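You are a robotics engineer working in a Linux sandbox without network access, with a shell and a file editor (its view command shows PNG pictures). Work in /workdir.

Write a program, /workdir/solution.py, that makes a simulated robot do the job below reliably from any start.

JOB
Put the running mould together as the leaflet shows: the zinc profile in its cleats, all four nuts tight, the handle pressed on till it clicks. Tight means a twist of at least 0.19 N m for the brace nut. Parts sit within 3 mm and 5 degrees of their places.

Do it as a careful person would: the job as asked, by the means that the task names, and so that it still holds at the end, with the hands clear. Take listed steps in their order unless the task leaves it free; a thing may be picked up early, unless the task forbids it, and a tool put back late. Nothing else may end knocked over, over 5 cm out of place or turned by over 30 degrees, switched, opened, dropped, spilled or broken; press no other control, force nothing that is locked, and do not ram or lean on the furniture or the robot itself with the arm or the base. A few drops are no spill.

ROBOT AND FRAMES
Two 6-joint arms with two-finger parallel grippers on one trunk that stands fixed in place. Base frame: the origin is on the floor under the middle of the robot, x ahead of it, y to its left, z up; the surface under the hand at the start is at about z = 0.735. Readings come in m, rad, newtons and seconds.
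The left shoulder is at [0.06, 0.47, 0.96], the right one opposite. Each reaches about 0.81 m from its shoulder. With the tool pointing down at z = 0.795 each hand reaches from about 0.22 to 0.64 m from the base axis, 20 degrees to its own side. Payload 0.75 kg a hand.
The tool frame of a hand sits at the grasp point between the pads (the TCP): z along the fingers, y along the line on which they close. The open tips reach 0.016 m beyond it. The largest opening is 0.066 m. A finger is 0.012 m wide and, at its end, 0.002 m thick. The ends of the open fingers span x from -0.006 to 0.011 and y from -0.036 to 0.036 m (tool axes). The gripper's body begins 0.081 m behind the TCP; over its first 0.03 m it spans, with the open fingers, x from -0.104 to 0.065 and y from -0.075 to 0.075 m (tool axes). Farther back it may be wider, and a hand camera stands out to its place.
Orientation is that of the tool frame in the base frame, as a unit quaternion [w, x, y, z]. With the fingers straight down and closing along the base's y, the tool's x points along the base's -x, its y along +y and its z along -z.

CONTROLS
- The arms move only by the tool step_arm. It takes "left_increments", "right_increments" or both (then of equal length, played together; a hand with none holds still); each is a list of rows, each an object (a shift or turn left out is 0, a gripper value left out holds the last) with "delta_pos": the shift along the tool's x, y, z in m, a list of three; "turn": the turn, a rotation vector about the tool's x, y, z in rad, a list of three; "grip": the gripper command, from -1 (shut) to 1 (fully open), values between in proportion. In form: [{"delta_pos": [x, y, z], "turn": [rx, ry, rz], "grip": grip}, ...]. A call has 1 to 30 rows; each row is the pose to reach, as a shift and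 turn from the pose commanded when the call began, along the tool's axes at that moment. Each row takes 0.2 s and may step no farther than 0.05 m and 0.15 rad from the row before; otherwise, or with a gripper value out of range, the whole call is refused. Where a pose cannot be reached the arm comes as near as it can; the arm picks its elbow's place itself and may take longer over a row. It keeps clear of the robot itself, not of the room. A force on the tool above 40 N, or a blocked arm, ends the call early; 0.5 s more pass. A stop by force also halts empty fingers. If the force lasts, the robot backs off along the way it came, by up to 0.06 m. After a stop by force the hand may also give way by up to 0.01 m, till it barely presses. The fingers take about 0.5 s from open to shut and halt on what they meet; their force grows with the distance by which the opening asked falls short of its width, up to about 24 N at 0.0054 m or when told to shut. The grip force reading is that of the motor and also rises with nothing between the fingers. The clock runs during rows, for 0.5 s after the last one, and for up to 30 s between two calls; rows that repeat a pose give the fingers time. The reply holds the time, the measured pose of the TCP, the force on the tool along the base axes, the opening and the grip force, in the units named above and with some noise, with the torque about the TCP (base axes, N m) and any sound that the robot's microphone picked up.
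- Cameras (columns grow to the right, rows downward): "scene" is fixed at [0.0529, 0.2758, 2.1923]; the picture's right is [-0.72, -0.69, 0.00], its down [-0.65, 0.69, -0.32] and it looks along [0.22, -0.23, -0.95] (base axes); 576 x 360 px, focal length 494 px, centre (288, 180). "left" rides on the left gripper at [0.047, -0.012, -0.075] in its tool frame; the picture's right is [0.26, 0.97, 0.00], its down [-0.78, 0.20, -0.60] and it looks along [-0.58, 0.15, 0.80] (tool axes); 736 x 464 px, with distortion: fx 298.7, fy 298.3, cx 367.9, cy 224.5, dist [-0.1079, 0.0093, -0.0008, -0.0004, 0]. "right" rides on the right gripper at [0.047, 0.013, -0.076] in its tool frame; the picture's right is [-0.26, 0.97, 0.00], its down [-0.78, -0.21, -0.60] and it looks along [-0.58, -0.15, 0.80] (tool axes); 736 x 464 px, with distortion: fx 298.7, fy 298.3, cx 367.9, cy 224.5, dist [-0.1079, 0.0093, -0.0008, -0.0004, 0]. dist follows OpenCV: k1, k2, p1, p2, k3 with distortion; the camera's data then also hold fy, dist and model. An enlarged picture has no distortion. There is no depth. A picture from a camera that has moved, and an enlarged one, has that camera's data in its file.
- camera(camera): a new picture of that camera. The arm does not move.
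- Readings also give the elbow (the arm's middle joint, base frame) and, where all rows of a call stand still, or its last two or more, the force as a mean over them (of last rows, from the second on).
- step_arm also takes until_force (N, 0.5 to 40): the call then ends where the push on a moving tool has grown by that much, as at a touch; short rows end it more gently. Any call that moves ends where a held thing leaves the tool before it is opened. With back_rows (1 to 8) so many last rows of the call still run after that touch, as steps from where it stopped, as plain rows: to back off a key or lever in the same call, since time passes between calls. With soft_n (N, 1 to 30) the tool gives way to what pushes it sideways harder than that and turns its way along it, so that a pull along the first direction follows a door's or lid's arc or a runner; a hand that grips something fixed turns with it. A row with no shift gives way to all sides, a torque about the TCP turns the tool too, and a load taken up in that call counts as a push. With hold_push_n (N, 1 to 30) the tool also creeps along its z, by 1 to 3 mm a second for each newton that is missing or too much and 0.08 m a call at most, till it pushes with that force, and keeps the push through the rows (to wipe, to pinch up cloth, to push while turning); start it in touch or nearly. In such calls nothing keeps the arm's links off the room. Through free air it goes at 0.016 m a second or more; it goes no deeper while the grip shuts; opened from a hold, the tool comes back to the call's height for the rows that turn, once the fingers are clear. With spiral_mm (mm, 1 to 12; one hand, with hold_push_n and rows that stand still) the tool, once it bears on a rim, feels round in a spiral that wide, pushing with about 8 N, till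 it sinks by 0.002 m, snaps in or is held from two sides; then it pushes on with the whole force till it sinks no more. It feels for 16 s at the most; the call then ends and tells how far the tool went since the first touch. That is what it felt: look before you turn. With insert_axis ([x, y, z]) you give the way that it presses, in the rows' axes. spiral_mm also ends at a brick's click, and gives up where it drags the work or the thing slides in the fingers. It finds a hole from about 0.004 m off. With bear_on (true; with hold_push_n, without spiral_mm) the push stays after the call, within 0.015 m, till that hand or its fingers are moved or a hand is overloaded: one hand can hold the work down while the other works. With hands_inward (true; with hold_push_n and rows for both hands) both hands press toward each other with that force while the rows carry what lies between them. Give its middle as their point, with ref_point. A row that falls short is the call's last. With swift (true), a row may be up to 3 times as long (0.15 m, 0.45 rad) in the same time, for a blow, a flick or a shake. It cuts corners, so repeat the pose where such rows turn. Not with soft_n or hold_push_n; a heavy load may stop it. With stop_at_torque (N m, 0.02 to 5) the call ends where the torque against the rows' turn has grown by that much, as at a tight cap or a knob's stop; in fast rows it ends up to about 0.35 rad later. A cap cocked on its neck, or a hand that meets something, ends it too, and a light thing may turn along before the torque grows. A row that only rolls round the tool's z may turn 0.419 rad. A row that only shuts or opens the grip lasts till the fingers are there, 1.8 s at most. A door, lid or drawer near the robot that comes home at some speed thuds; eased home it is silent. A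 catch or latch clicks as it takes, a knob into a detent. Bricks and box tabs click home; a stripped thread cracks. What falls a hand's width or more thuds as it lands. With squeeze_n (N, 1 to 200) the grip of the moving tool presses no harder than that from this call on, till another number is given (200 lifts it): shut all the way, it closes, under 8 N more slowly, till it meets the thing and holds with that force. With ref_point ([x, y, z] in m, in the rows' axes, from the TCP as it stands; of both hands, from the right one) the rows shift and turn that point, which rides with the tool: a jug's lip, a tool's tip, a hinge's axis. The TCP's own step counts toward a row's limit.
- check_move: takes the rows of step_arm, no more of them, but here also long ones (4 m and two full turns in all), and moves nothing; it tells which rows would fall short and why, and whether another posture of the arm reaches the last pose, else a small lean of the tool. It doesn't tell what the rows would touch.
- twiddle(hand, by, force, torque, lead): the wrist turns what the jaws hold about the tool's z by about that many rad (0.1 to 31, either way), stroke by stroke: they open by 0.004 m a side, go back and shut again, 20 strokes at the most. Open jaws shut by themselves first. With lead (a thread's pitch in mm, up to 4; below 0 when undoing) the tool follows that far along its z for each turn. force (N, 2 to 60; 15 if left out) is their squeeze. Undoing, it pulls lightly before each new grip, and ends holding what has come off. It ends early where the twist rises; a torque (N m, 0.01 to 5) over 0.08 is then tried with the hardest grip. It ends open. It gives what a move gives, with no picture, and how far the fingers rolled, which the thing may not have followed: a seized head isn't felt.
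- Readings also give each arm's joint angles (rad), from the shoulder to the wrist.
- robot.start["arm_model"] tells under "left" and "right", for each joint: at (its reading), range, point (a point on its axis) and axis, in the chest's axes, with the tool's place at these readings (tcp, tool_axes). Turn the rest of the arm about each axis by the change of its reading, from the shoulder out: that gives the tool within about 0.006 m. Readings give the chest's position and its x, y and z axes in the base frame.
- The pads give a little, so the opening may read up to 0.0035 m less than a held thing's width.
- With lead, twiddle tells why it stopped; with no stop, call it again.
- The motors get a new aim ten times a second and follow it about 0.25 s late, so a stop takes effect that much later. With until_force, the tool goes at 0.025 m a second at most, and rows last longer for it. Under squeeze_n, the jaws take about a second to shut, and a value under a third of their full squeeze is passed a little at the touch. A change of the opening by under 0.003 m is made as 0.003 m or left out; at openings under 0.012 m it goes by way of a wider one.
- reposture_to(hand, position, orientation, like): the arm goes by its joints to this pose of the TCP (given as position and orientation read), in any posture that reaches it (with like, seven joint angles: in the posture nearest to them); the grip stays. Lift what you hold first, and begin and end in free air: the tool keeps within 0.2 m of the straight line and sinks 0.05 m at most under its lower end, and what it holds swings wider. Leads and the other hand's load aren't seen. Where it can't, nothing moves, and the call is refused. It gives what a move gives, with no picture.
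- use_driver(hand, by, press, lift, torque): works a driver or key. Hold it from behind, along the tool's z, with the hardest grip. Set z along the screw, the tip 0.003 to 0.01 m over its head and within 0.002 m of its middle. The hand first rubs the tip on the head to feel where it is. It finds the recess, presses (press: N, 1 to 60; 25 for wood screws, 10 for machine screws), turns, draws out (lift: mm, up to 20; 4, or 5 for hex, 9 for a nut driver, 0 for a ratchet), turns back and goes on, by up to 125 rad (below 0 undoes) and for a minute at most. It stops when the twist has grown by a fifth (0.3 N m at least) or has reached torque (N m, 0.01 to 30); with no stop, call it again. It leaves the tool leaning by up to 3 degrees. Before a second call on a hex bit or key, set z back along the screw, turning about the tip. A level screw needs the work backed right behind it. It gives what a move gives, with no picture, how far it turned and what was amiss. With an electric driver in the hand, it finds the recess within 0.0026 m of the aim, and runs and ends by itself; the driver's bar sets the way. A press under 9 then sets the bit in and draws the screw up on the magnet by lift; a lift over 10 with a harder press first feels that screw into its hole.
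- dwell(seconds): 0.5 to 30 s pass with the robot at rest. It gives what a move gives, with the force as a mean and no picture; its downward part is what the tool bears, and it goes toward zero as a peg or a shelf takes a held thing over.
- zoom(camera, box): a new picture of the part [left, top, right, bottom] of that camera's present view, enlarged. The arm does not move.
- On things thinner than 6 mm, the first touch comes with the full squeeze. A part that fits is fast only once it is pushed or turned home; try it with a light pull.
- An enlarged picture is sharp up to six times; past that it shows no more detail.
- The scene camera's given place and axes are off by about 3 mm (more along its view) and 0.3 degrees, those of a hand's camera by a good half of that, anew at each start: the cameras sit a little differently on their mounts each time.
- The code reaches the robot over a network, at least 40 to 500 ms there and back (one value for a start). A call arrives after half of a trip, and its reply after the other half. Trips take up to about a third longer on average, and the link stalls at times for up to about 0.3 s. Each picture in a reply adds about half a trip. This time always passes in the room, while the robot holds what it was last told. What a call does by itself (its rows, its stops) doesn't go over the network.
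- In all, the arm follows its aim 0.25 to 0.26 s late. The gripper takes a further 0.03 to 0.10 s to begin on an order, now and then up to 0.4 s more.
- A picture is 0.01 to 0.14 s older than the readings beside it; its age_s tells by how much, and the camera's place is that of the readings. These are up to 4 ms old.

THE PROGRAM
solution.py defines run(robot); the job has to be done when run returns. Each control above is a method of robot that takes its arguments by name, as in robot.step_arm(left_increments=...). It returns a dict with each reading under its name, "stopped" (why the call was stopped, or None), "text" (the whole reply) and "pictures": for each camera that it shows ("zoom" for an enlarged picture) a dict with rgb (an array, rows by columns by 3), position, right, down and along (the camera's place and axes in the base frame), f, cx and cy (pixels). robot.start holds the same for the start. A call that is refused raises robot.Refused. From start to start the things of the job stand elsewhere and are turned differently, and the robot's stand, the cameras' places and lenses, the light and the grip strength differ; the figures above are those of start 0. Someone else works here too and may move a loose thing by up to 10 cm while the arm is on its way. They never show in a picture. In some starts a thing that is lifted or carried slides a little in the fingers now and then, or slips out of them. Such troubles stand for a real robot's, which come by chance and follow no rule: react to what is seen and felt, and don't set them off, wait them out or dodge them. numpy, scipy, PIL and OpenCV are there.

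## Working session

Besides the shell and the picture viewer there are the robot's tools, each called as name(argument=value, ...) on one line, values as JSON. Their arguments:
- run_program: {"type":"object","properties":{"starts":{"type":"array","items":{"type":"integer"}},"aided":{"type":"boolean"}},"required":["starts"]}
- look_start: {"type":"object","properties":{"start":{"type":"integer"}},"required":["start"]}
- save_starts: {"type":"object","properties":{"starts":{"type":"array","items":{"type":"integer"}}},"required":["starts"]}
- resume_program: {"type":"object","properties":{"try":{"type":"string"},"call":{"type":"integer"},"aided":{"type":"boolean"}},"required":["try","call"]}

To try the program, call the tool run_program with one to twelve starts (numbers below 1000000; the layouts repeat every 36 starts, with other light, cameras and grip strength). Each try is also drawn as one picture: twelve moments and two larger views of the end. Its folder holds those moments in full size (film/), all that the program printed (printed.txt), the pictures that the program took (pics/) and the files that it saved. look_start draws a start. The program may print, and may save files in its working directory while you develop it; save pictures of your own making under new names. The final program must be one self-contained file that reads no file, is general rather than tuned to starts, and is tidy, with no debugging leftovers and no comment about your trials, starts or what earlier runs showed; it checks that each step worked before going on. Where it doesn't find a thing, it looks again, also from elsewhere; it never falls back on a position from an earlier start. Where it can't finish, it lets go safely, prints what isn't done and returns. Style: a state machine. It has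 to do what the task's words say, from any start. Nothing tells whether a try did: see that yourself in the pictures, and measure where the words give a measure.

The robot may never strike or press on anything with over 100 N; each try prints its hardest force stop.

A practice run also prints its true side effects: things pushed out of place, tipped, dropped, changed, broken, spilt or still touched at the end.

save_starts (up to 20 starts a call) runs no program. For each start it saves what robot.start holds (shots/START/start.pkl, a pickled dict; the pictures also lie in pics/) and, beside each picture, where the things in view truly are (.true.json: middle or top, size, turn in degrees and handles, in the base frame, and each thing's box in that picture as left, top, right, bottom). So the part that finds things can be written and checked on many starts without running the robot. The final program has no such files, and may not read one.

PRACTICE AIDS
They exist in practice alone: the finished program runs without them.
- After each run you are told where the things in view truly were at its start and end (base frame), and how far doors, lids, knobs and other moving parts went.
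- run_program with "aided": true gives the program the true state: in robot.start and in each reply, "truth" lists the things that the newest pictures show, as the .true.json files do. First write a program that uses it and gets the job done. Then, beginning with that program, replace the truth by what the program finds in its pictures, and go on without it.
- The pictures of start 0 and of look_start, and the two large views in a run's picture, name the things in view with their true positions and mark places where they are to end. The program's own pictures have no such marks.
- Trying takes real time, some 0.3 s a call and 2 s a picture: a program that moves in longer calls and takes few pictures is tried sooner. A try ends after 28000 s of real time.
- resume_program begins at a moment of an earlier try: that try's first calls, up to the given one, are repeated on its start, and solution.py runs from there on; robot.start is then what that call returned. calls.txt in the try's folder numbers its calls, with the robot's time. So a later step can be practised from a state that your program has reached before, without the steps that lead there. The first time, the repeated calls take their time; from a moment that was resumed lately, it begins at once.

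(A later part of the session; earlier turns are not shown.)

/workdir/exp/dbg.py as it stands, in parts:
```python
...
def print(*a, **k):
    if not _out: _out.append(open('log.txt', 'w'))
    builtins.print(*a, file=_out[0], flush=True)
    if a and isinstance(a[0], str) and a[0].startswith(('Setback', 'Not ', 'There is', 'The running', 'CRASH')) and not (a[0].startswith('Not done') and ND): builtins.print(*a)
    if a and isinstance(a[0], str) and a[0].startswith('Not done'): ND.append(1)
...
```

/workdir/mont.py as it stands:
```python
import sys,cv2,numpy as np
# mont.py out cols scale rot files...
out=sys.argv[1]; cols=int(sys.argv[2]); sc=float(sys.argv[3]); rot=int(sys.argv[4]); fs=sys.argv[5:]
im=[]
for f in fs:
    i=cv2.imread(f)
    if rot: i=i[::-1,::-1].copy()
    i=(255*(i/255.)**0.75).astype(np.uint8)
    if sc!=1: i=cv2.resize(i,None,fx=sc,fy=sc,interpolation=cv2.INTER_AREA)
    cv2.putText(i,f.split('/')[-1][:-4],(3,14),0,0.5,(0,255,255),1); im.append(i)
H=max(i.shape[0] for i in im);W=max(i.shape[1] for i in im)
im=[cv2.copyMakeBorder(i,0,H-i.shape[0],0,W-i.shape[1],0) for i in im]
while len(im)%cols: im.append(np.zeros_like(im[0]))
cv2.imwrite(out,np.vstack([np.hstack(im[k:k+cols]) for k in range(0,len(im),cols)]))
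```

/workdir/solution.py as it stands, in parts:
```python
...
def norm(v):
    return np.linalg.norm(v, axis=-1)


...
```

run_program(starts=[288,291,294,297,300,303,306,309,312,315,318,321], aided=false)

```text
start 288: the program ran to its end; ended at 1737 s after 1354 calls; force stops 0; side effects: none; picture: runs/063_start288/film.png
truly, at the start (base frame, m): stock middle [0.486, -0.36, 0.797], turned -90.0 degrees; zinc profile middle [0.406, -0.335, 0.795], turned -90.0 degrees; pillar middle [0.566, 0.154, 0.774], turned 8.0 degrees; long brace middle [0.495, 0.26, 0.757], turned -89.0 degrees; pillar middle [0.286, 0.266, 0.774], turned -19.0 degrees; short brace middle [0.435, 0.26, 0.757], turned -92.0 degrees; brace nut middle [0.335, 0.403, 0.752], turned 45.0 degrees; brace nut middle [0.435, 0.391, 0.752], turned -119.0 degrees; brace nut middle [0.491, -0.201, 0.752], turned -119.0 degrees; brace nut middle [0.231, -0.48, 0.752], turned 125.0 degrees; red handle middle [0.358, -0.35, 0.758], turned 2.0 degrees; running mould work board middle [0.4, -0.04, 0.749], turned -90.0 degrees; slipper middle [0.395, 0.03, 0.797], turned -90.0 degrees
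truly, at the end (base frame, m): stock middle [0.327, 0.023, 0.797], turned -93.0 degrees; zinc profile middle [0.319, -0.007, 0.8], turned -94.0 degrees; pillar middle [0.237, 0.099, 0.799], turned 48.0 degrees; long brace middle [0.282, 0.016, 0.834], turned -61.0 degrees; pillar middle [0.435, 0.087, 0.799], turned -83.0 degrees; short brace middle [0.382, 0.039, 0.834], turned -138.0 degrees; brace nut middle [0.436, 0.086, 0.847], turned 89.0 degrees; brace nut middle [0.236, 0.099, 0.847], turned 89.0 degrees; brace nut middle [0.329, -0.007, 0.847], turned 88.0 degrees; brace nut middle [0.326, -0.065, 0.847], turned -4.0 degrees; red handle middle [0.336, 0.098, 0.85], turned 121.0 degrees
Done: the stock in the slipper's groove
Done: the zinc profile in its cleats
Done: a pillar on the far stud
Done: a pillar on the near stud
Done: the long brace on its studs
Done: the short brace on its studs
Done: a tight nut on the far stud
Done: a tight nut on the near stud
Done: a tight nut on the middle stud
Setback in pick: the fingers did not get hold of the nut
Done: a tight nut on the end stud
Done: the handle pressed on its peg
The running mould is together.

start 291: the program ran to its end; ended at 1761 s after 1389 calls; force stops 0; side effects: none; picture: runs/063_start291/film.png
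truly, at the start (base frame, m): stock middle [0.536, -0.21, 0.797], turned -90.0 degrees; zinc profile middle [0.456, -0.185, 0.795], turned -90.0 degrees; pillar middle [0.354, 0.37, 0.774], turned 66.0 degrees; long brace middle [0.545, 0.41, 0.757], turned -89.0 degrees; pillar middle [0.583, 0.299, 0.774], turned -14.0 degrees; short brace middle [0.485, 0.41, 0.757], turned -92.0 degrees; brace nut middle [0.26, 0.406, 0.746], turned -86.0 degrees; brace nut middle [0.425, 0.341, 0.752], turned 102.0 degrees; brace nut middle [0.402, -0.253, 0.752], turned -152.0 degrees; brace nut middle [0.516, 0.006, 0.752], turned -11.0 degrees; red handle middle [0.364, -0.204, 0.758], turned 170.0 degrees; slipper middle [0.445, 0.18, 0.797], turned -90.0 degrees; running mould work board middle [0.45, 0.11, 0.749], turned -90.0 degrees; leaflet middle [0.77, 0.107, 0.868], turned -94.0 degrees
truly, at the end (base frame, m): stock middle [0.351, 0.017, 0.797], turned -92.0 degrees; zinc profile middle [0.343, -0.013, 0.8], turned -92.0 degrees; pillar middle [0.457, 0.082, 0.799], turned -73.0 degrees; long brace middle [0.305, 0.008, 0.834], turned -60.0 degrees; pillar middle [0.258, 0.089, 0.799], turned -114.0 degrees; short brace middle [0.405, 0.033, 0.834], turned 43.0 degrees; brace nut middle [0.352, -0.072, 0.847], turned 63.0 degrees; brace nut middle [0.457, 0.082, 0.847], turned 165.0 degrees; brace nut middle [0.354, -0.014, 0.847], turned 40.0 degrees; brace nut middle [0.257, 0.09, 0.847], turned -21.0 degrees; red handle middle [0.358, 0.091, 0.85], turned -151.0 degrees
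Done: the stock in the slipper's groove
Done: the zinc profile in its cleats
Done: a pillar on the far stud
Done: a pillar on the near stud
Done: the long brace on its studs
Done: the short brace on its studs
Done: a tight nut on the far stud
Done: a tight nut on the near stud
Done: a tight nut on the middle stud
Done: a tight nut on the end stud
Done: the handle pressed on its peg
The running mould is together.

start 294: the program ran to its end; ended at 2010 s after 1406 calls; force stops 0; side effects: none; picture: runs/063_start294/film.png
truly, at the start (base frame, m): stock middle [0.436, -0.31, 0.797], turned -90.0 degrees; zinc profile middle [0.356, -0.285, 0.795], turned -90.0 degrees; pillar middle [0.306, 0.178, 0.774], turned 154.0 degrees; long brace middle [0.445, 0.31, 0.757], turned -89.0 degrees; pillar middle [0.328, 0.273, 0.774], turned 103.0 degrees; short brace middle [0.385, 0.31, 0.757], turned -92.0 degrees; brace nut middle [0.487, 0.277, 0.752], turned -16.0 degrees; brace nut middle [0.246, 0.282, 0.752], turned 71.0 degrees; brace nut middle [0.384, -0.124, 0.752], turned -58.0 degrees; brace nut middle [0.497, -0.352, 0.752], turned 81.0 degrees; red handle middle [0.301, -0.2, 0.758], turned -174.0 degrees; slipper middle [0.345, 0.08, 0.797], turned -90.0 degrees; running mould work board middle [0.35, 0.01, 0.749], turned -90.0 degrees; leaflet middle [0.701, 0.02, 0.868], turned -82.0 degrees
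truly, at the end (base frame, m): stock middle [0.324, 0.01, 0.797], turned -93.0 degrees; zinc profile middle [0.316, -0.02, 0.8], turned -93.0 degrees; pillar middle [0.233, 0.083, 0.799], turned 154.0 degrees; long brace middle [0.278, 0.003, 0.834], turned -61.0 degrees; pillar middle [0.432, 0.075, 0.799], turned -129.0 degrees; short brace middle [0.379, 0.026, 0.834], turned -137.0 degrees; brace nut middle [0.232, 0.084, 0.847], turned -34.0 degrees; brace nut middle [0.432, 0.074, 0.847], turned -108.0 degrees; brace nut middle [0.323, -0.079, 0.847], turned -90.0 degrees; brace nut middle [0.326, -0.021, 0.847], turned 143.0 degrees; red handle middle [0.332, 0.084, 0.85], turned 87.0 degrees
Setback in pick: the nut slipped out of the fingers
Done: the stock in the slipper's groove
Done: the zinc profile in its cleats
Done: a pillar on the far stud
Done: a pillar on the near stud
Done: the long brace on its studs
Done: the short brace on its studs
Done: a tight nut on the far stud
Done: a tight nut on the near stud
Done: a tight nut on the middle stud
Done: a tight nut on the end stud
Done: the handle pressed on its peg
The running mould is together.

start 297: the program ran to its end; ended at 1676 s after 1375 calls; force stops 0; side effects: none; picture: runs/063_start297/film.png
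truly, at the start (base frame, m): stock middle [0.536, -0.36, 0.797], turned -90.0 degrees; zinc profile middle [0.456, -0.335, 0.795], turned -90.0 degrees; pillar middle [0.413, 0.386, 0.774], turned 55.0 degrees; long brace middle [0.545, 0.26, 0.757], turned -89.0 degrees; pillar middle [0.587, 0.166, 0.774], turned 131.0 degrees; short brace middle [0.485, 0.26, 0.757], turned -92.0 degrees; brace nut middle [0.333, 0.154, 0.752], turned 66.0 degrees; brace nut middle [0.392, 0.188, 0.752], turned -131.0 degrees; brace nut middle [0.403, -0.184, 0.752], turned 138.0 degrees; brace nut middle [0.293, -0.139, 0.752], turned 93.0 degrees; red handle middle [0.408, -0.367, 0.758], turned -112.0 degrees; slipper middle [0.445, 0.03, 0.797], turned -90.0 degrees; running mould work board middle [0.45, -0.04, 0.749], turned -90.0 degrees; leaflet middle [0.767, -0.074, 0.868], turned -92.0 degrees
truly, at the end (base frame, m): stock middle [0.352, 0.004, 0.797], turned -93.0 degrees; zinc profile middle [0.343, -0.026, 0.8], turned -93.0 degrees; pillar middle [0.46, 0.067, 0.799], turned 91.0 degrees; long brace middle [0.306, -0.003, 0.834], turned -62.0 degrees; pillar middle [0.261, 0.079, 0.799], turned 123.0 degrees; short brace middle [0.407, 0.02, 0.834], turned 42.0 degrees; brace nut middle [0.46, 0.067, 0.847], turned 6.0 degrees; brace nut middle [0.261, 0.08, 0.847], turned 70.0 degrees; brace nut middle [0.354, -0.026, 0.847], turned 154.0 degrees; brace nut middle [0.351, -0.084, 0.847], turned 75.0 degrees; red handle middle [0.361, 0.079, 0.85], turned 139.0 degrees
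Done: the stock in the slipper's groove
Done: the zinc profile in its cleats
Done: a pillar on the far stud
Done: a pillar on the near stud
Done: the long brace on its studs
Done: the short brace on its studs
Done: a tight nut on the far stud
Setback in pick: the nut is not where it was
Done: a tight nut on the near stud
Done: a tight nut on the middle stud
Done: a tight nut on the end stud
Done: the handle pressed on its peg
The running mould is together.

start 300: the program ran to its end; ended at 1903 s after 1521 calls; force stops 0; side effects: none; picture: runs/063_start300/film.png
truly, at the start (base frame, m): stock middle [0.586, -0.26, 0.797], turned -90.0 degrees; zinc profile middle [0.506, -0.235, 0.795], turned -90.0 degrees; pillar middle [0.387, 0.193, 0.774], turned 167.0 degrees; long brace middle [0.595, 0.36, 0.757], turned -89.0 degrees; pillar middle [0.412, 0.431, 0.774], turned -76.0 degrees; short brace middle [0.535, 0.36, 0.757], turned -92.0 degrees; brace nut middle [0.462, 0.502, 0.752], turned 40.0 degrees; brace nut middle [0.368, 0.068, 0.752], turned -170.0 degrees; brace nut middle [0.463, -0.159, 0.752], turned 63.0 degrees; brace nut middle [0.649, -0.287, 0.752], turned 178.0 degrees; red handle middle [0.449, -0.073, 0.758], turned -16.0 degrees; running mould work board middle [0.5, 0.06, 0.749], turned -90.0 degrees; slipper middle [0.495, 0.13, 0.797], turned -90.0 degrees
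truly, at the end (base frame, m): stock middle [0.407, -0.017, 0.797], turned -93.0 degrees; zinc profile middle [0.399, -0.046, 0.8], turned -93.0 degrees; pillar middle [0.316, 0.058, 0.799], turned 171.0 degrees; long brace middle [0.361, -0.024, 0.834], turned 119.0 degrees; pillar middle [0.515, 0.046, 0.799], turned -146.0 degrees; short brace middle [0.461, -0.001, 0.834], turned -138.0 degrees; brace nut middle [0.515, 0.047, 0.847], turned 11.0 degrees; brace nut middle [0.315, 0.058, 0.847], turned 159.0 degrees; brace nut middle [0.409, -0.047, 0.847], turned -83.0 degrees; brace nut middle [0.407, -0.105, 0.847], turned -160.0 degrees; red handle middle [0.415, 0.058, 0.85], turned -168.0 degrees
Done: the stock in the slipper's groove
Done: the zinc profile in its cleats
Done: a pillar on the far stud
Done: a pillar on the near stud
Done: the long brace on its studs
Done: the short brace on its studs
Done: a tight nut on the far stud
Done: a tight nut on the near stud
Done: a tight nut on the middle stud
Done: a tight nut on the end stud
Done: the handle pressed on its peg
The running mould is together.

start 303: the program ran to its end; ended at 1577 s after 1277 calls; force stops 0; side effects: none; picture: runs/063_start303/film.png
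truly, at the start (base frame, m): stock middle [0.536, -0.21, 0.797], turned -90.0 degrees; zinc profile middle [0.456, -0.185, 0.795], turned -90.0 degrees; pillar middle [0.592, 0.405, 0.774], turned 124.0 degrees; long brace middle [0.545, 0.41, 0.757], turned -89.0 degrees; pillar middle [0.608, 0.468, 0.774], turned -5.0 degrees; short brace middle [0.485, 0.41, 0.757], turned -92.0 degrees; brace nut middle [0.29, 0.518, 0.752], turned 77.0 degrees; brace nut middle [0.381, 0.53, 0.752], turned 22.0 degrees; brace nut middle [0.391, -0.173, 0.752], turned 178.0 degrees; brace nut middle [0.299, -0.242, 0.752], turned -12.0 degrees; red handle middle [0.488, -0.049, 0.758], turned -154.0 degrees; running mould work board middle [0.45, 0.11, 0.749], turned -90.0 degrees; slipper middle [0.445, 0.18, 0.797], turned -90.0 degrees
truly, at the end (base frame, m): stock middle [0.356, 0.019, 0.797], turned -92.0 degrees; zinc profile middle [0.347, -0.011, 0.8], turned -93.0 degrees; pillar middle [0.463, 0.083, 0.799], turned 131.0 degrees; long brace middle [0.31, 0.012, 0.834], turned -61.0 degrees; pillar middle [0.264, 0.094, 0.799], turned -5.0 degrees; short brace middle [0.41, 0.035, 0.834], turned -138.0 degrees; brace nut middle [0.263, 0.094, 0.847], turned 52.0 degrees; brace nut middle [0.463, 0.083, 0.847], turned -137.0 degrees; brace nut middle [0.358, -0.011, 0.847], turned -110.0 degrees; brace nut middle [0.356, -0.069, 0.847], turned -34.0 degrees; red handle middle [0.363, 0.094, 0.85], turned 93.0 degrees
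Done: the stock in the slipper's groove
Done: the zinc profile in its cleats
Done: a pillar on the far stud
Done: a pillar on the near stud
Done: the long brace on its studs
Done: the short brace on its studs
Setback in pick: the nut is not where it was
Done: a tight nut on the far stud
Done: a tight nut on the near stud
Done: a tight nut on the middle stud
Done: a tight nut on the end stud
Done: the handle pressed on its peg
The running mould is together.

start 306: the program ran to its end; ended at 1863 s after 1384 calls; force stops 0; side effects: none; picture: runs/063_start306/film.png
truly, at the start (base frame, m): stock middle [0.536, -0.41, 0.797], turned -90.0 degrees; zinc profile middle [0.456, -0.385, 0.795], turned -90.0 degrees; pillar middle [0.34, 0.129, 0.774], turned 80.0 degrees; long brace middle [0.545, 0.21, 0.757], turned -89.0 degrees; pillar middle [0.499, -0.134, 0.774], turned -26.0 degrees; short brace middle [0.485, 0.21, 0.757], turned -92.0 degrees; brace nut middle [0.623, 0.148, 0.752], turned -40.0 degrees; brace nut middle [0.281, 0.08, 0.752], turned 46.0 degrees; brace nut middle [0.484, -0.247, 0.752], turned 28.0 degrees; brace nut middle [0.645, -0.353, 0.747], turned 98.0 degrees; red handle middle [0.398, -0.27, 0.758], turned 58.0 degrees; slipper middle [0.445, -0.02, 0.797], turned -90.0 degrees; running mould work board middle [0.45, -0.09, 0.749], turned -90.0 degrees
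truly, at the end (base frame, m): stock middle [0.352, 0.026, 0.797], turned -92.0 degrees; zinc profile middle [0.344, -0.004, 0.8], turned -92.0 degrees; pillar middle [0.458, 0.09, 0.799], turned 64.0 degrees; long brace middle [0.306, 0.018, 0.834], turned 119.0 degrees; pillar middle [0.26, 0.1, 0.799], turned 48.0 degrees; short brace middle [0.406, 0.042, 0.834], turned 42.0 degrees; brace nut middle [0.354, -0.004, 0.847], turned -64.0 degrees; brace nut middle [0.459, 0.09, 0.847], turned 133.0 degrees; brace nut middle [0.259, 0.1, 0.847], turned -63.0 degrees; brace nut middle [0.352, -0.062, 0.847], turned -137.0 degrees; red handle middle [0.359, 0.101, 0.85], turned 121.0 degrees
Setback in pick: the stock slipped out of the fingers
Done: the stock in the slipper's groove
Done: the zinc profile in its cleats
Done: a pillar on the far stud
Done: a pillar on the near stud
Done: the long brace on its studs
Done: the short brace on its studs
Done: a tight nut on the far stud
Done: a tight nut on the near stud
Done: a tight nut on the middle stud
Done: a tight nut on the end stud
Done: the handle pressed on its peg
The running mould is together.

start 309: the program ran to its end; ended at 2100 s after 1497 calls; force stops 0; side effects: none; picture: runs/063_start309/film.png
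truly, at the start (base frame, m): stock middle [0.586, -0.31, 0.797], turned -90.0 degrees; zinc profile middle [0.506, -0.285, 0.795], turned -90.0 degrees; pillar middle [0.45, 0.404, 0.774], turned 139.0 degrees; long brace middle [0.595, 0.31, 0.757], turned -89.0 degrees; pillar middle [0.331, 0.393, 0.774], turned 46.0 degrees; short brace middle [0.535, 0.31, 0.757], turned -92.0 degrees; brace nut middle [0.642, 0.233, 0.752], turned -9.0 degrees; brace nut middle [0.553, 0.173, 0.752], turned 35.0 degrees; brace nut middle [0.394, -0.123, 0.752], turned -20.0 degrees; brace nut middle [0.435, -0.429, 0.752], turned 164.0 degrees; red handle middle [0.512, -0.122, 0.758], turned -68.0 degrees; running mould work board middle [0.5, 0.01, 0.749], turned -90.0 degrees; slipper middle [0.495, 0.08, 0.797], turned -90.0 degrees
truly, at the end (base frame, m): stock middle [0.412, -0.024, 0.797], turned -93.0 degrees; zinc profile middle [0.404, -0.054, 0.8], turned -93.0 degrees; pillar middle [0.52, 0.039, 0.799], turned 6.0 degrees; long brace middle [0.366, -0.03, 0.834], turned 119.0 degrees; pillar middle [0.321, 0.051, 0.799], turned -72.0 degrees; short brace middle [0.467, -0.008, 0.834], turned 41.0 degrees; brace nut middle [0.411, -0.112, 0.847], turned -89.0 degrees; brace nut middle [0.519, 0.039, 0.847], turned 43.0 degrees; brace nut middle [0.32, 0.051, 0.847], turned -111.0 degrees; brace nut middle [0.414, -0.054, 0.847], turned 32.0 degrees; red handle middle [0.42, 0.051, 0.85], turned 19.0 degrees
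Setback in pick: the nut is not where it was
Done: the stock in the slipper's groove
Done: the zinc profile in its cleats
Done: a pillar on the far stud
Done: a pillar on the near stud
Done: the long brace on its studs
Done: the short brace on its studs
Done: a tight nut on the far stud
Done: a tight nut on the near stud
Done: a tight nut on the middle stud
Done: a tight nut on the end stud
Done: the handle pressed on its peg
The running mould is together.

start 312: the program ran to its end; ended at 2176 s after 1374 calls; force stops 0; side effects: none; picture: runs/063_start312/film.png
truly, at the start (base frame, m): stock middle [0.436, -0.31, 0.797], turned -90.0 degrees; zinc profile middle [0.356, -0.285, 0.795], turned -90.0 degrees; pillar middle [0.309, 0.459, 0.774], turned -72.0 degrees; long brace middle [0.445, 0.31, 0.757], turned -89.0 degrees; pillar middle [0.496, 0.311, 0.774], turned -131.0 degrees; short brace middle [0.385, 0.31, 0.757], turned -92.0 degrees; brace nut middle [0.238, 0.188, 0.752], turned 126.0 degrees; brace nut middle [0.324, 0.177, 0.752], turned 117.0 degrees; brace nut middle [0.31, -0.308, 0.752], turned -35.0 degrees; brace nut middle [0.2, -0.224, 0.752], turned -57.0 degrees; red handle middle [0.314, -0.153, 0.758], turned -134.0 degrees; slipper middle [0.345, 0.08, 0.797], turned -90.0 degrees; running mould work board middle [0.35, 0.01, 0.749], turned -90.0 degrees; leaflet middle [0.708, 0.098, 0.868], turned -93.0 degrees
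truly, at the end (base frame, m): stock middle [0.329, 0.011, 0.797], turned -92.0 degrees; zinc profile middle [0.322, -0.019, 0.8], turned -92.0 degrees; pillar middle [0.435, 0.076, 0.799], turned 66.0 degrees; long brace middle [0.283, 0.003, 0.834], turned -60.0 degrees; pillar middle [0.236, 0.084, 0.799], turned -143.0 degrees; short brace middle [0.384, 0.028, 0.834], turned -138.0 degrees; brace nut middle [0.235, 0.085, 0.847], turned -141.0 degrees; brace nut middle [0.435, 0.076, 0.847], turned 143.0 degrees; brace nut middle [0.332, -0.019, 0.847], turned 111.0 degrees; brace nut middle [0.33, -0.077, 0.847], turned -76.0 degrees; red handle middle [0.335, 0.086, 0.85], turned -26.0 degrees
Done: the stock in the slipper's groove
Done: the zinc profile in its cleats
Done: a pillar on the far stud
Done: a pillar on the near stud
Done: the long brace on its studs
Done: the short brace on its studs
Done: a tight nut on the far stud
Done: a tight nut on the near stud
Done: a tight nut on the middle stud
Done: a tight nut on the end stud
Done: the handle pressed on its peg
The running mould is together.

start 315: the program ran to its end; ended at 1882 s after 1311 calls; force stops 0; side effects: none; picture: runs/063_start315/film.png
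truly, at the start (base frame, m): stock middle [0.486, -0.41, 0.797], turned -90.0 degrees; zinc profile middle [0.406, -0.385, 0.795], turned -90.0 degrees; pillar middle [0.54, 0.255, 0.774], turned -60.0 degrees; long brace middle [0.495, 0.21, 0.757], turned -89.0 degrees; pillar middle [0.269, 0.13, 0.774], turned 177.0 degrees; short brace middle [0.435, 0.21, 0.757], turned -92.0 degrees; brace nut middle [0.306, 0.351, 0.752], turned 32.0 degrees; brace nut middle [0.294, -0.094, 0.752], turned -162.0 degrees; brace nut middle [0.29, -0.419, 0.752], turned 39.0 degrees; brace nut middle [0.392, -0.166, 0.752], turned 31.0 degrees; red handle middle [0.343, -0.266, 0.758], turned 159.0 degrees; running mould work board middle [0.4, -0.09, 0.749], turned -90.0 degrees; slipper middle [0.395, -0.02, 0.797], turned -90.0 degrees; leaflet middle [0.736, -0.018, 0.868], turned -90.0 degrees
truly, at the end (base frame, m): stock middle [0.334, -0.003, 0.797], turned -93.0 degrees; zinc profile middle [0.325, -0.032, 0.8], turned -93.0 degrees; pillar middle [0.44, 0.062, 0.799], turned 2.0 degrees; long brace middle [0.288, -0.011, 0.834], turned -61.0 degrees; pillar middle [0.241, 0.071, 0.799], turned -166.0 degrees; short brace middle [0.388, 0.014, 0.834], turned -138.0 degrees; brace nut middle [0.441, 0.062, 0.847], turned -32.0 degrees; brace nut middle [0.334, -0.091, 0.847], turned 179.0 degrees; brace nut middle [0.241, 0.071, 0.847], turned -2.0 degrees; brace nut middle [0.336, -0.033, 0.847], turned -7.0 degrees; red handle middle [0.341, 0.072, 0.85], turned 121.0 degrees
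Done: the stock in the slipper's groove
Done: the zinc profile in its cleats
Done: a pillar on the far stud
Done: a pillar on the near stud
Done: the long brace on its studs
Done: the short brace on its studs
Done: a tight nut on the far stud
Done: a tight nut on the near stud
Done: a tight nut on the middle stud
Done: a tight nut on the end stud
Done: the handle pressed on its peg
The running mould is together.

start 318: the program ran to its end; ended at 1712 s after 1453 calls; force stops 0; side effects: none; picture: runs/063_start318/film.png
truly, at the start (base frame, m): stock middle [0.486, -0.36, 0.797], turned -90.0 degrees; zinc profile middle [0.406, -0.335, 0.795], turned -90.0 degrees; pillar middle [0.563, 0.24, 0.774], turned -155.0 degrees; long brace middle [0.495, 0.26, 0.757], turned -89.0 degrees; pillar middle [0.317, -0.099, 0.774], turned 165.0 degrees; short brace middle [0.435, 0.26, 0.757], turned -92.0 degrees; brace nut middle [0.345, 0.365, 0.752], turned 148.0 degrees; brace nut middle [0.334, 0.419, 0.745], turned 114.0 degrees; brace nut middle [0.35, -0.387, 0.752], turned -27.0 degrees; brace nut middle [0.211, -0.3, 0.747], turned 113.0 degrees; red handle middle [0.296, -0.188, 0.758], turned 113.0 degrees; slipper middle [0.395, 0.03, 0.797], turned -90.0 degrees; running mould work board middle [0.4, -0.04, 0.749], turned -90.0 degrees
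truly, at the end (base frame, m): stock middle [0.33, 0.02, 0.797], turned -95.0 degrees; zinc profile middle [0.32, -0.009, 0.8], turned -95.0 degrees; pillar middle [0.241, 0.097, 0.799], turned -149.0 degrees; long brace middle [0.283, 0.014, 0.834], turned -64.0 degrees; pillar middle [0.439, 0.08, 0.799], turned -118.0 degrees; short brace middle [0.384, 0.035, 0.834], turned -140.0 degrees; brace nut middle [0.44, 0.079, 0.847], turned -142.0 degrees; brace nut middle [0.241, 0.098, 0.847], turned 119.0 degrees; brace nut middle [0.331, -0.011, 0.847], turned 82.0 degrees; brace nut middle [0.326, -0.068, 0.847], turned -39.0 degrees; red handle middle [0.34, 0.094, 0.85], turned -144.0 degrees
Done: the stock in the slipper's groove
Done: the zinc profile in its cleats
Done: a pillar on the far stud
Done: a pillar on the near stud
Done: the long brace on its studs
Done: the short brace on its studs
Done: a tight nut on the far stud
Done: a tight nut on the near stud
Done: a tight nut on the middle stud
Done: a tight nut on the end stud
Done: the handle pressed on its peg
The running mould is together.

start 321: the program ran to its end; ended at 2184 s after 1481 calls; force stops 0; side effects: none; picture: runs/063_start321/film.png
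truly, at the start (base frame, m): stock middle [0.586, -0.41, 0.797], turned -90.0 degrees; zinc profile middle [0.506, -0.385, 0.795], turned -90.0 degrees; pillar middle [0.411, 0.038, 0.774], turned 41.0 degrees; long brace middle [0.595, 0.21, 0.757], turned -89.0 degrees; pillar middle [0.419, 0.306, 0.774], turned -12.0 degrees; short brace middle [0.535, 0.21, 0.757], turned -92.0 degrees; brace nut middle [0.689, 0.189, 0.747], turned -151.0 degrees; brace nut middle [0.34, 0.186, 0.752], turned -108.0 degrees; brace nut middle [0.541, -0.407, 0.752], turned -3.0 degrees; brace nut middle [0.456, -0.155, 0.752], turned 57.0 degrees; red handle middle [0.486, -0.256, 0.758], turned -82.0 degrees; running mould work board middle [0.5, -0.09, 0.749], turned -90.0 degrees; slipper middle [0.495, -0.02, 0.797], turned -90.0 degrees
truly, at the end (base frame, m): stock middle [0.415, -0.016, 0.797], turned -90.0 degrees; zinc profile middle [0.409, -0.046, 0.8], turned -89.0 degrees; pillar middle [0.518, 0.054, 0.799], turned 38.0 degrees; long brace middle [0.369, -0.025, 0.834], turned -58.0 degrees; pillar middle [0.319, 0.053, 0.799], turned -7.0 degrees; short brace middle [0.468, 0.004, 0.834], turned 46.0 degrees; brace nut middle [0.42, -0.104, 0.847], turned 147.0 degrees; brace nut middle [0.519, 0.054, 0.847], turned -100.0 degrees; brace nut middle [0.319, 0.054, 0.847], turned 162.0 degrees; brace nut middle [0.419, -0.046, 0.847], turned -175.0 degrees; red handle middle [0.418, 0.059, 0.85], turned 14.0 degrees
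Done: the stock in the slipper's groove
Done: the zinc profile in its cleats
Done: a pillar on the far stud
Done: a pillar on the near stud
Done: the long brace on its studs
Done: the short brace on its studs
Done: a tight nut on the far stud
Done: a tight nut on the near stud
Done: a tight nut on the middle stud
Done: a tight nut on the end stud
Done: the handle pressed on its peg
The running mould is together.
```

```bash
cd /workdir && ls runs/063_start288 runs/063_start288/film | head -50; tail -5 runs/063_start288/calls.txt | cut -c1-200
```

```text
runs/063_start288:
calls.txt
film
film.png
pics
printed.txt
solution.py

runs/063_start288/film:
00_0s.png
01_51s.png
02_111s.png
03_181s.png
04_281s.png
05_434s.png
06_593s.png
07_777s.png
08_957s.png
09_1178s.png
10_1459s.png
11_1737s.png
1350 1726.9 s step_arm
1351 1727.0 s camera
1352 1731.6 s step_arm
1353 1731.7 s camera
1354 1736.5 s step_arm
```

View /workdir/runs/063_start321/film.png

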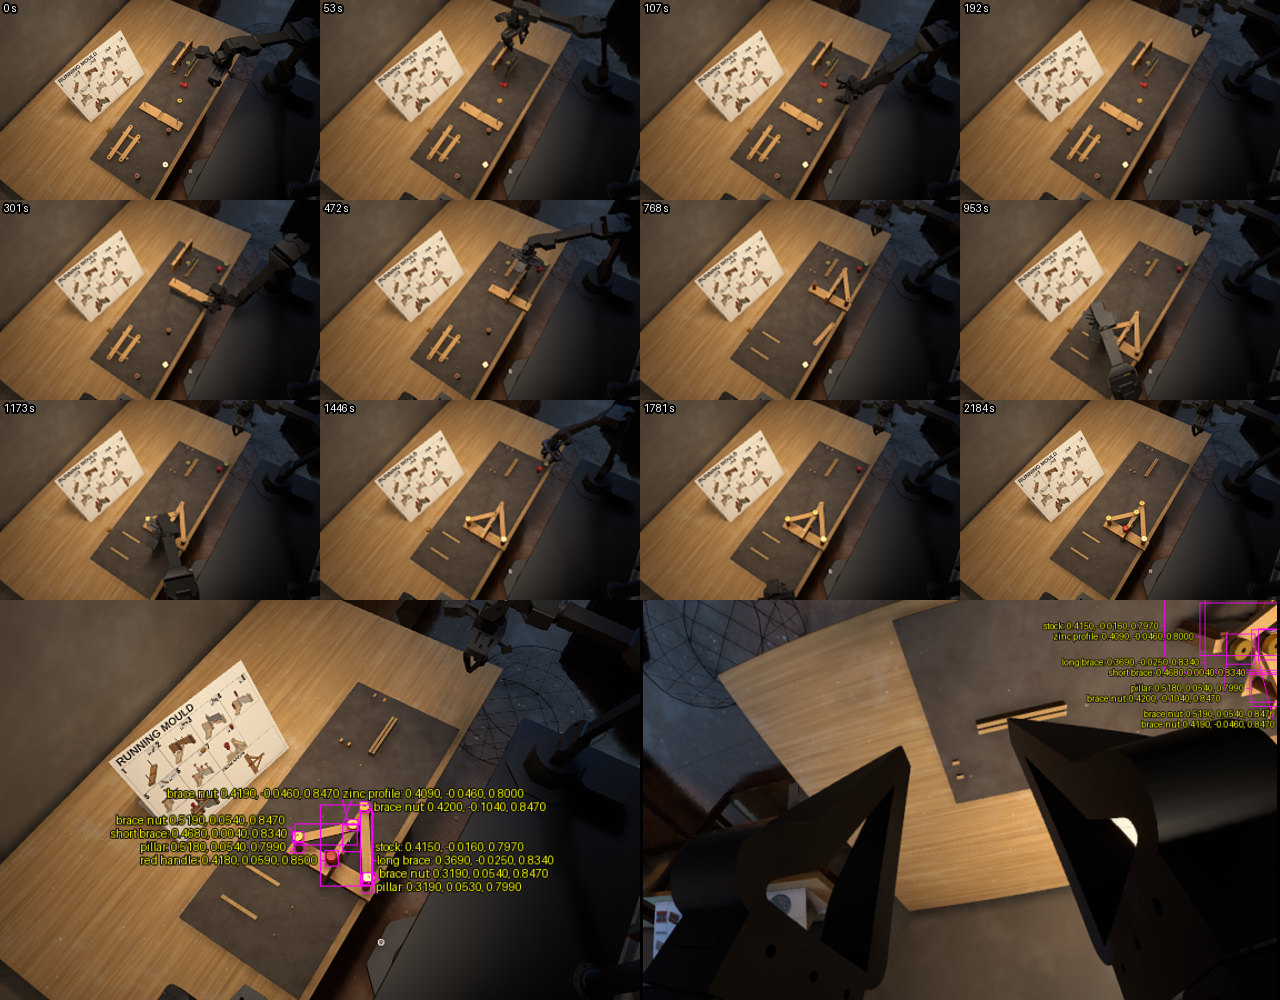

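```bash
cd /workdir && cat > /tmp/chk.py <<'E'
import numpy as np
# stock, zinc, pillars, long, short, nuts, handle: true ends as reported
D={
288:dict(st=(.327,.023,.797,-93),zn=(.319,-.007,.8,-94),p=[(.237,.099,.799),(.435,.087,.799)],lb=(.282,.016,.834,-61),sb=(.382,.039,.834,-138),n=[(.436,.086,.847),(.236,.099,.847),(.329,-.007,.847),(.326,-.065,.847)],h=(.336,.098,.85)),
291:dict(st=(.351,.017,.797,-92),zn=(.343,-.013,.8,-92),p=[(.457,.082,.799),(.258,.089,.799)],lb=(.305,.008,.834,-60),sb=(.405,.033,.834,43),n=[(.352,-.072,.847),(.457,.082,.847),(.354,-.014,.847),(.257,.09,.847)],h=(.358,.091,.85)),
294:dict(st=(.324,.01,.797,-93),zn=(.316,-.02,.8,-93),p=[(.233,.083,.799),(.432,.075,.799)],lb=(.278,.003,.834,-61),sb=(.379,.026,.834,-137),n=[(.232,.084,.847),(.432,.074,.847),(.323,-.079,.847),(.326,-.021,.847)],h=(.332,.084,.85)),
297:dict(st=(.352,.004,.797,-93),zn=(.343,-.026,.8,-93),p=[(.46,.067,.799),(.261,.079,.799)],lb=(.306,-.003,.834,-62),sb=(.407,.02,.834,42),n=[(.46,.067,.847),(.261,.08,.847),(.354,-.026,.847),(.351,-.084,.847)],h=(.361,.079,.85)),
300:dict(st=(.407,-.017,.797,-93),zn=(.399,-.046,.8,-93),p=[(.316,.058,.799),(.515,.046,.799)],lb=(.361,-.024,.834,119),sb=(.461,-.001,.834,-138),n=[(.515,.047,.847),(.315,.058,.847),(.409,-.047,.847),(.407,-.105,.847)],h=(.415,.058,.85)),
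303:dict(st=(.356,.019,.797,-92),zn=(.347,-.011,.8,-93),p=[(.463,.083,.799),(.264,.094,.799)],lb=(.31,.012,.834,-61),sb=(.41,.035,.834,-138),n=[(.263,.094,.847),(.463,.083,.847),(.358,-.011,.847),(.356,-.069,.847)],h=(.363,.094,.85)),
306:dict(st=(.352,.026,.797,-92),zn=(.344,-.004,.8,-92),p=[(.458,.09,.799),(.26,.1,.799)],lb=(.306,.018,.834,119),sb=(.406,.042,.834,42),n=[(.354,-.004,.847),(.459,.09,.847),(.259,.1,.847),(.352,-.062,.847)],h=(.359,.101,.85)),
309:dict(st=(.412,-.024,.797,-93),zn=(.404,-.054,.8,-93),p=[(.52,.039,.799),(.321,.051,.799)],lb=(.366,-.03,.834,119),sb=(.467,-.008,.834,41),n=[(.411,-.112,.847),(.519,.039,.847),(.32,.051,.847),(.414,-.054,.847)],h=(.42,.051,.85)),
312:dict(st=(.329,.011,.797,-92),zn=(.322,-.019,.8,-92),p=[(.435,.076,.799),(.236,.084,.799)],lb=(.283,.003,.834,-60),sb=(.384,.028,.834,-138),n=[(.235,.085,.847),(.435,.076,.847),(.332,-.019,.847),(.33,-.077,.847)],h=(.335,.086,.85)),
315:dict(st=(.334,-.003,.797,-93),zn=(.325,-.032,.8,-93),p=[(.44,.062,.799),(.241,.071,.799)],lb=(.288,-.011,.834,-61),sb=(.388,.014,.834,-138),n=[(.441,.062,.847),(.334,-.091,.847),(.241,.071,.847),(.336,-.033,.847)],h=(.341,.072,.85)),
318:dict(st=(.33,.02,.797,-95),zn=(.32,-.009,.8,-95),p=[(.241,.097,.799),(.439,.08,.799)],lb=(.283,.014,.834,-64),sb=(.384,.035,.834,-140),n=[(.44,.079,.847),(.241,.098,.847),(.331,-.011,.847),(.326,-.068,.847)],h=(.34,.094,.85)),
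321:dict(st=(.415,-.016,.797,-90),zn=(.409,-.046,.8,-89),p=[(.518,.054,.799),(.319,.053,.799)],lb=(.369,-.025,.834,-58),sb=(.468,.004,.834,46),n=[(.42,-.104,.847),(.519,.054,.847),(.319,.054,.847),(.419,-.046,.847)],h=(.418,.059,.85)),
}
rows=[];angs=[]
for k,d in D.items():
    n=np.array(d['n']); near=n[n[:,0].argmin()]; far=n[n[:,0].argmax()]
    o=(near+far)/2; o[2]=.744; a=np.arctan2(*(far-near)[[1,0]]); R=np.array([[np.cos(a),np.sin(a),0],[-np.sin(a),np.cos(a),0],[0,0,1]])
    L=lambda p:R@(np.array(p[:3])-o)*1000
    P=[L(d['st']),L(d['zn'])]+sorted([L(p) for p in d['p']],key=lambda v:v[0])+[L(d['lb']),L(d['sb'])]+sorted([L(p) for p in d['n']],key=lambda v:v[0]+v[1]*.5)+[L(d['h'])]
    rows.append(P); angs.append([(d[x][3]-np.degrees(a))%180 for x in('st','zn','lb','sb')])
rows=np.array(rows);angs=np.array(angs)
np.set_printoptions(precision=1,suppress=True)
for name,m,dev in zip('stock zinc pillar pillar long short nut nut nut nut handle'.split(),np.median(rows,0),np.linalg.norm(rows-np.median(rows,0),axis=2).max(0)): print(name,m,'largest deviation %.1f mm'%dev)
print('turns',np.median(angs,0),np.abs(angs-np.median(angs,0)).max(0))
E
python /tmp/chk.py; grep -n "def leaflet_steps" -A32 solution.py
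for s in 288 291 294 297 300 303 306 309 312 315 318 321; do cmp solution.py runs/063_start$s/solution.py; done
python mont.py /tmp/ends.png 4 0.6 0 $(for s in 288 291 294 297 300 303 306 309 312 315 318 321; do ls runs/063_start$s/film/11_*; done)
```

```text
stock [ -3.9 -69.7  53. ] largest deviation 1.0 mm
zinc [-10.5 -99.7  56. ] largest deviation 2.0 mm
pillar [-99.2  -0.5  55. ] largest deviation 1.1 mm
pillar [99.9  0.  55. ] largest deviation 1.4 mm
long [-49.2 -79.6  90. ] largest deviation 1.5 mm
short [ 49.6 -50.4  90. ] largest deviation 1.7 mm
nut [-100.1    0.   103. ] largest deviation 0.4 mm
nut [   0.8 -157.7  103. ] largest deviation 2.0 mm
nut [ -0.  -99.7 103. ] largest deviation 1.5 mm
nut [100.1   0.  103. ] largest deviation 0.4 mm
handle [ -0.3   5.5 106. ] largest deviation 1.2 mm
turns [ 90.5  90.4 122.1  45.2] [0.9 0.8 0.6 0.8]
1536:def leaflet_steps():
1537-    studs = {'far': ('slipper', 100, 0), 'near': ('slipper', -100, 0),
1538-             'middle': ('stock', 0, -100), 'end': ('stock', 0, -158)}
1539-    middle = [(0, 0, 0)]
1540-    steps = [Step('the stock in the slipper\'s groove', 'stock', [(0, 26, 13), (0, -26, 13)],
1541-                  [('slipper', 0, 26, 13), ('slipper', 0, -26, 13)], 10),
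1542-             Step('the zinc profile in its cleats', 'zinc', ZINC_KEYS,
1543-                  [('stock', -10.6, -40, 4), ('stock', -10.6, -160, 4)], 80, bite=7, stop=18, bias=-1.2)]
1544-    steps += [Step('a pillar on the %s stud' % name, 'pillar', middle, [studs[name] + (23.6,)], 82)
1545-              for name in ('far', 'near')]
1546-    steps += [Step('the %s on its studs' % name, name, [(half, 0, 0), (-half, 0, 0)],
1547-                   [studs[end] + (84.3,) for end in ends], 21.3)
1548-              for name, half, ends in (('long brace', 93.5, ('near', 'end')), ('short brace', 70.7, ('far', 'middle')))]
1549-    steps += [Step('a tight nut on the %s stud' % name, 'nut', middle, [place + (94.3,)], 11.3, bite=3, stop=6.3)
1550-              for name, place in studs.items()]
1551-    peg = ('stock', 0, 5.5, 85.2)
1552-    return steps + [Step('the handle pressed on its peg', 'handle', middle, [peg], 10.8, bite=3, stop=3.5)]
1553-
1554-
1555-# ---------------------------------------------------------------- grasps and plans
1556-
1557-# For each kind of part: its width between the pads, and the points that they may close on, the best first.
1558-HOLDS = {'slipper': (50, [(55, 0, 12), (-55, 0, 12), (70, 0, 12), (-70, 0, 12)]),
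1559-         'stock': (18, [(0, -64, 70), (0, -76, 72), (0, -88, 74)]),
1560-         'zinc': (2, [(0, -17, 73), (0, 17, 73), (0, -25, 73), (0, 25, 73)]),
1561-         'brace': (22.4, [(x, 0, 7) for x in (0, 15, -15, 35, -35, 55, -55)]),
1562-         'pillar': (22, [(0, 0, 46), (0, 0, 15), (0, 0, 30.5)]),
1563-         'nut': (25.5, [(0, 0, 10.5)]),
1564-         'handle': (30.7, [(0, 0, 30)])}
1565-# The same for a nut upside down and a brace on its edge; for dragging, for standing a part up, and for steadying.
1566-UPTURNED_HOLD = (25.5, [(0, 0, 8)])
1567-EDGE_HOLD = (10, [(x, 5.5, 5) for x in (0, 15, -15, 35, -35, 55, -55)])
1568-DRAG_HOLDS = {'stock': (18, [(0, 26, 72)]), 'slipper': (50, [(-113, 0, 13)])}
```

View /tmp/ends.png

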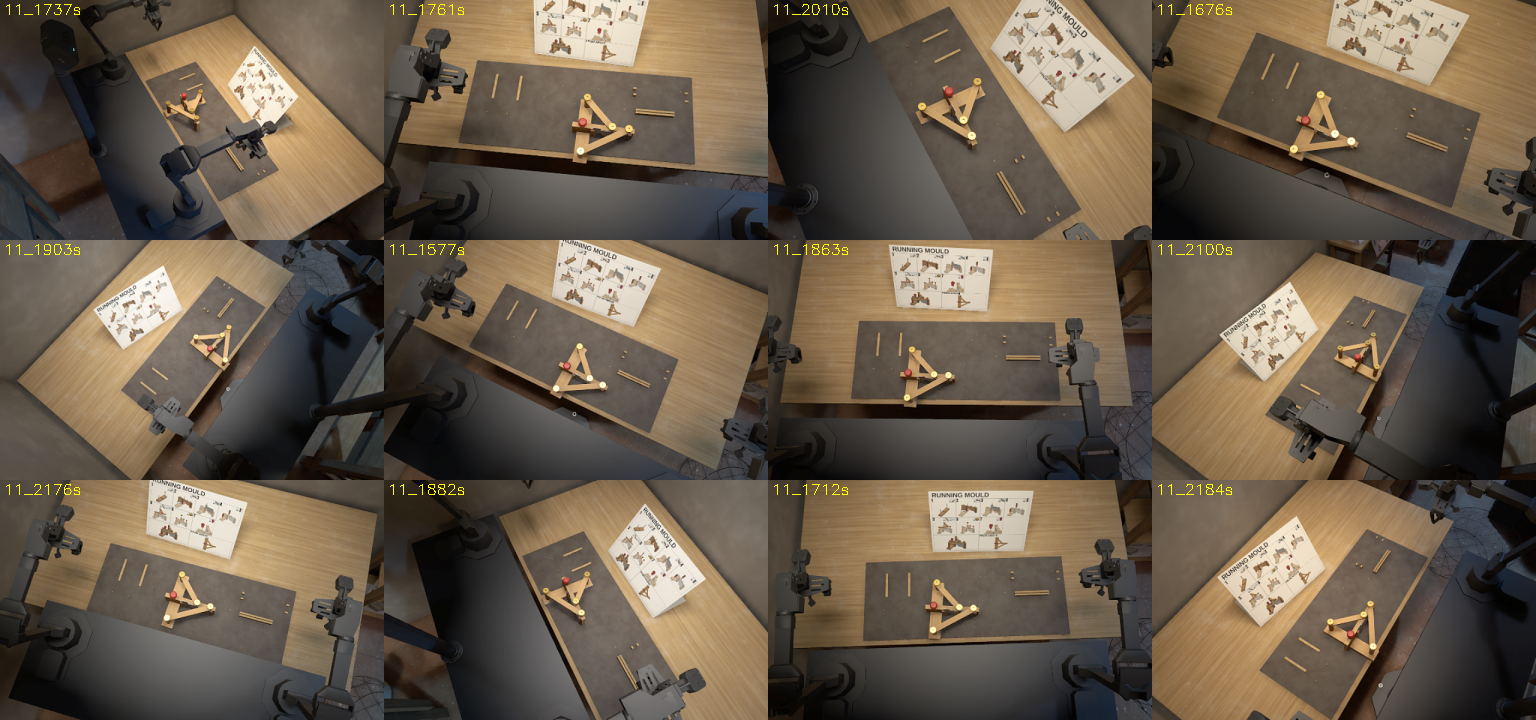

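```bash
cd /workdir && sed -n '/^class Tightening/,/^# -----/p' solution.py; grep -h "Setback\|Not " runs/063_start*/printed.txt | sort | uniq -c
```

```text
class Tightening:
    """Runs a nut down its stud with strokes of the last joint, and feels when it is tight."""

    STROKE, MOST_STROKES = 2.6, 16
    GRIP = np.array([0.7, 0, 9]) * MM
    FREE_RUN, LEAST_RUN, LONGEST_RUN = 35.5, 30, 70  # rad that a nut is turned fast, and that it may take to come down
    DRAG, FIRM, ENOUGH, TIGHT = 0.04, 0.09, 0.215, 0.27  # N m: the joint's own friction, and twists beyond that

    def __init__(self, fitting, arm):
        self.fitting, self.hands, self.eyes = fitting, fitting.hands, fitting.eyes
        self.nut, self.arm, self.spotter, self.steadied = fitting.part, arm, None, False
        self.twists, self.firm_for, self.escapes, self.strokes = [], 0, 0, 0

    def grip_pose(self):
        """The pose of the upright tool on the nut, rolled as it is now."""
        T = self.arm.tool
        T = nudged(T, np.r_[0, 0, 0, np.cross(T[:3, 2], -Z)])
        return shift(carry(self.nut.world, HOLDS['nut'][1][0] * np.array(MM)) - carry(T, self.GRIP)) @ T

    def roll(self, angle, **options):
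        """Turns the last joint to an angle, counted the way that tightens."""
        arm = self.arm
        angles = np.linspace(arm.aim[5], arm.sign * angle, int(abs(arm.sign * angle - arm.aim[5]) / 0.4) + 2)[1:]
        for part in np.array_split(angles, len(angles) // 8 + 1):
            aims = [np.r_[arm.aim[:5], q] for q in [*part, part[-1], part[-1]]]
            if arm.send(aims, **options)['stopped']:
                break

    def turn(self, by, **options):
        """Turns the nut on, to the end of the stroke at most. Gives whether the fingers can go on with it."""
        arm, before = self.arm, self.arm.q[5]
        self.roll(min(arm.sign * arm.aim[5] + by, self.STROKE), **options)
        self.fitting.turned += arm.sign * (arm.q[5] - before)
        escaped = arm.width < span(self.nut) - 5 * MM
        self.escapes += escaped
        return arm.synced and not escaped and arm.sign * arm.aim[5] < self.STROKE - 0.03

    def start(self, T, hold):
        """Brings the hand over the nut. The other hand holds the mould, or else watches it."""
        arm, hands = self.arm, self.hands
        hands.hover(arm, T, 0.035, 0.04, -arm.sign * self.STROKE)
        if hold:
            hands.close_on(hold, hands.slipper)
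        rolled = [np.r_[arm.joints_for(T)[:5], angle] for angle in np.linspace(-2.6, 2.6, 7)]
        self.spotter = hold.arm if hold else self.eyes.watch_from_side(arm, self.nut.centre, rolled)
        self.steadied = bool(hold)

    def observe(self):
        """Looks anew at the nut and at the mould, which may have turned with it."""
        self.fitting.shake_mould(2)
        self.fitting.seat(sigmas((0.25, 0.25, 0.1), 0.05))
        pivot = carry(inv(self.hands.board.world), self.nut.place)
        self.hands.slipper.loosen(sigmas(0, (0, 0, 1 if self.steadied else 3)), pivot)
        if self.spotter:
            self.eyes.look(self.spotter, *([self.nut.centre, 0.05] if self.steadied else []))
        self.hands.check_mould([self.arm, self.spotter])

    def is_tight(self):
        """Whether three readings in a row have shown twist to spare, or just enough where the pads keep slipping."""
        twists = np.array([self.DRAG] * 3 + self.twists)
        twists -= np.median(twists[twists < self.DRAG + 0.07])
        peak = np.median([twists[2:], twists[1:-1], twists[:-2]], 0).max()
        return peak > (self.ENOUGH if self.firm_for > 1.4 or self.escapes > 1 else self.TIGHT)

    def snug(self):
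        """Turns on in small steps until the nut is tight or the stroke ends."""
        going = True
        while going and not self.is_tight():
            if self.firm_for > 2.4 or self.escapes > 3:
                raise Failed('the nut does not get tight')
            firm = bool(self.twists) and self.twists[-1] > self.DRAG + self.FIRM
            going = self.turn(0.08 if firm else 0.2)
            self.firm_for += 0.08 * firm
            self.twists.append(self.arm.moment[2])
            if firm and going and not self.steadied:
                self.observe()

    def centre(self):
        """Brings the open fingers round the nut; from above, if they are not near their place."""
        arm = self.arm
        self.observe()
        miss = arm.tool[:3, 3] - self.grip_pose()[:3, 3]
        if miss[2] < 0.015 and norm(miss[:2]) > 5 * MM:
            arm.rise(0.03)
            self.observe()
        if arm.tool[2, 3] - self.grip_pose()[2, 3] > 6 * MM:
            self.hands.above(arm, self.grip_pose(), 0.015)
            arm.glide(shift(3 * MM * Z) @ self.grip_pose())
        arm.settle(self.grip_pose(), self.GRIP, 0.6 * MM, 6)

    def stroke(self):
        """One stroke. Gives True once the nut is tight."""
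        arm, escapes = self.arm, self.escapes
        self.strokes += 1
        if self.strokes > self.MOST_STROKES:
            raise Failed('the nut does not run down')
        self.centre()
        arm.grip(0)
        if abs(arm.width - span(self.nut)) > 4 * MM:
            raise Failed('the fingers did not get hold of the nut')
        free = 0 if self.twists else self.FREE_RUN - self.fitting.turned
        if free <= 0 or self.turn(free, stop_at_torque=0.17):
            self.snug()
        if self.is_tight():
            return True
        arm.grip(0.04)
        if not arm.synced or self.escapes > escapes:
            self.twists.append(self.DRAG)
            arm.rise(0.03)
            arm.sync()
        self.roll(-self.STROKE)
        return False


# ---------------------------------------------------------------- the job
      1 Setback in pick: the fingers did not get hold of the nut
      3 Setback in pick: the nut is not where it was
      1 Setback in pick: the nut slipped out of the fingers
      1 Setback in pick: the stock slipped out of the fingers
```

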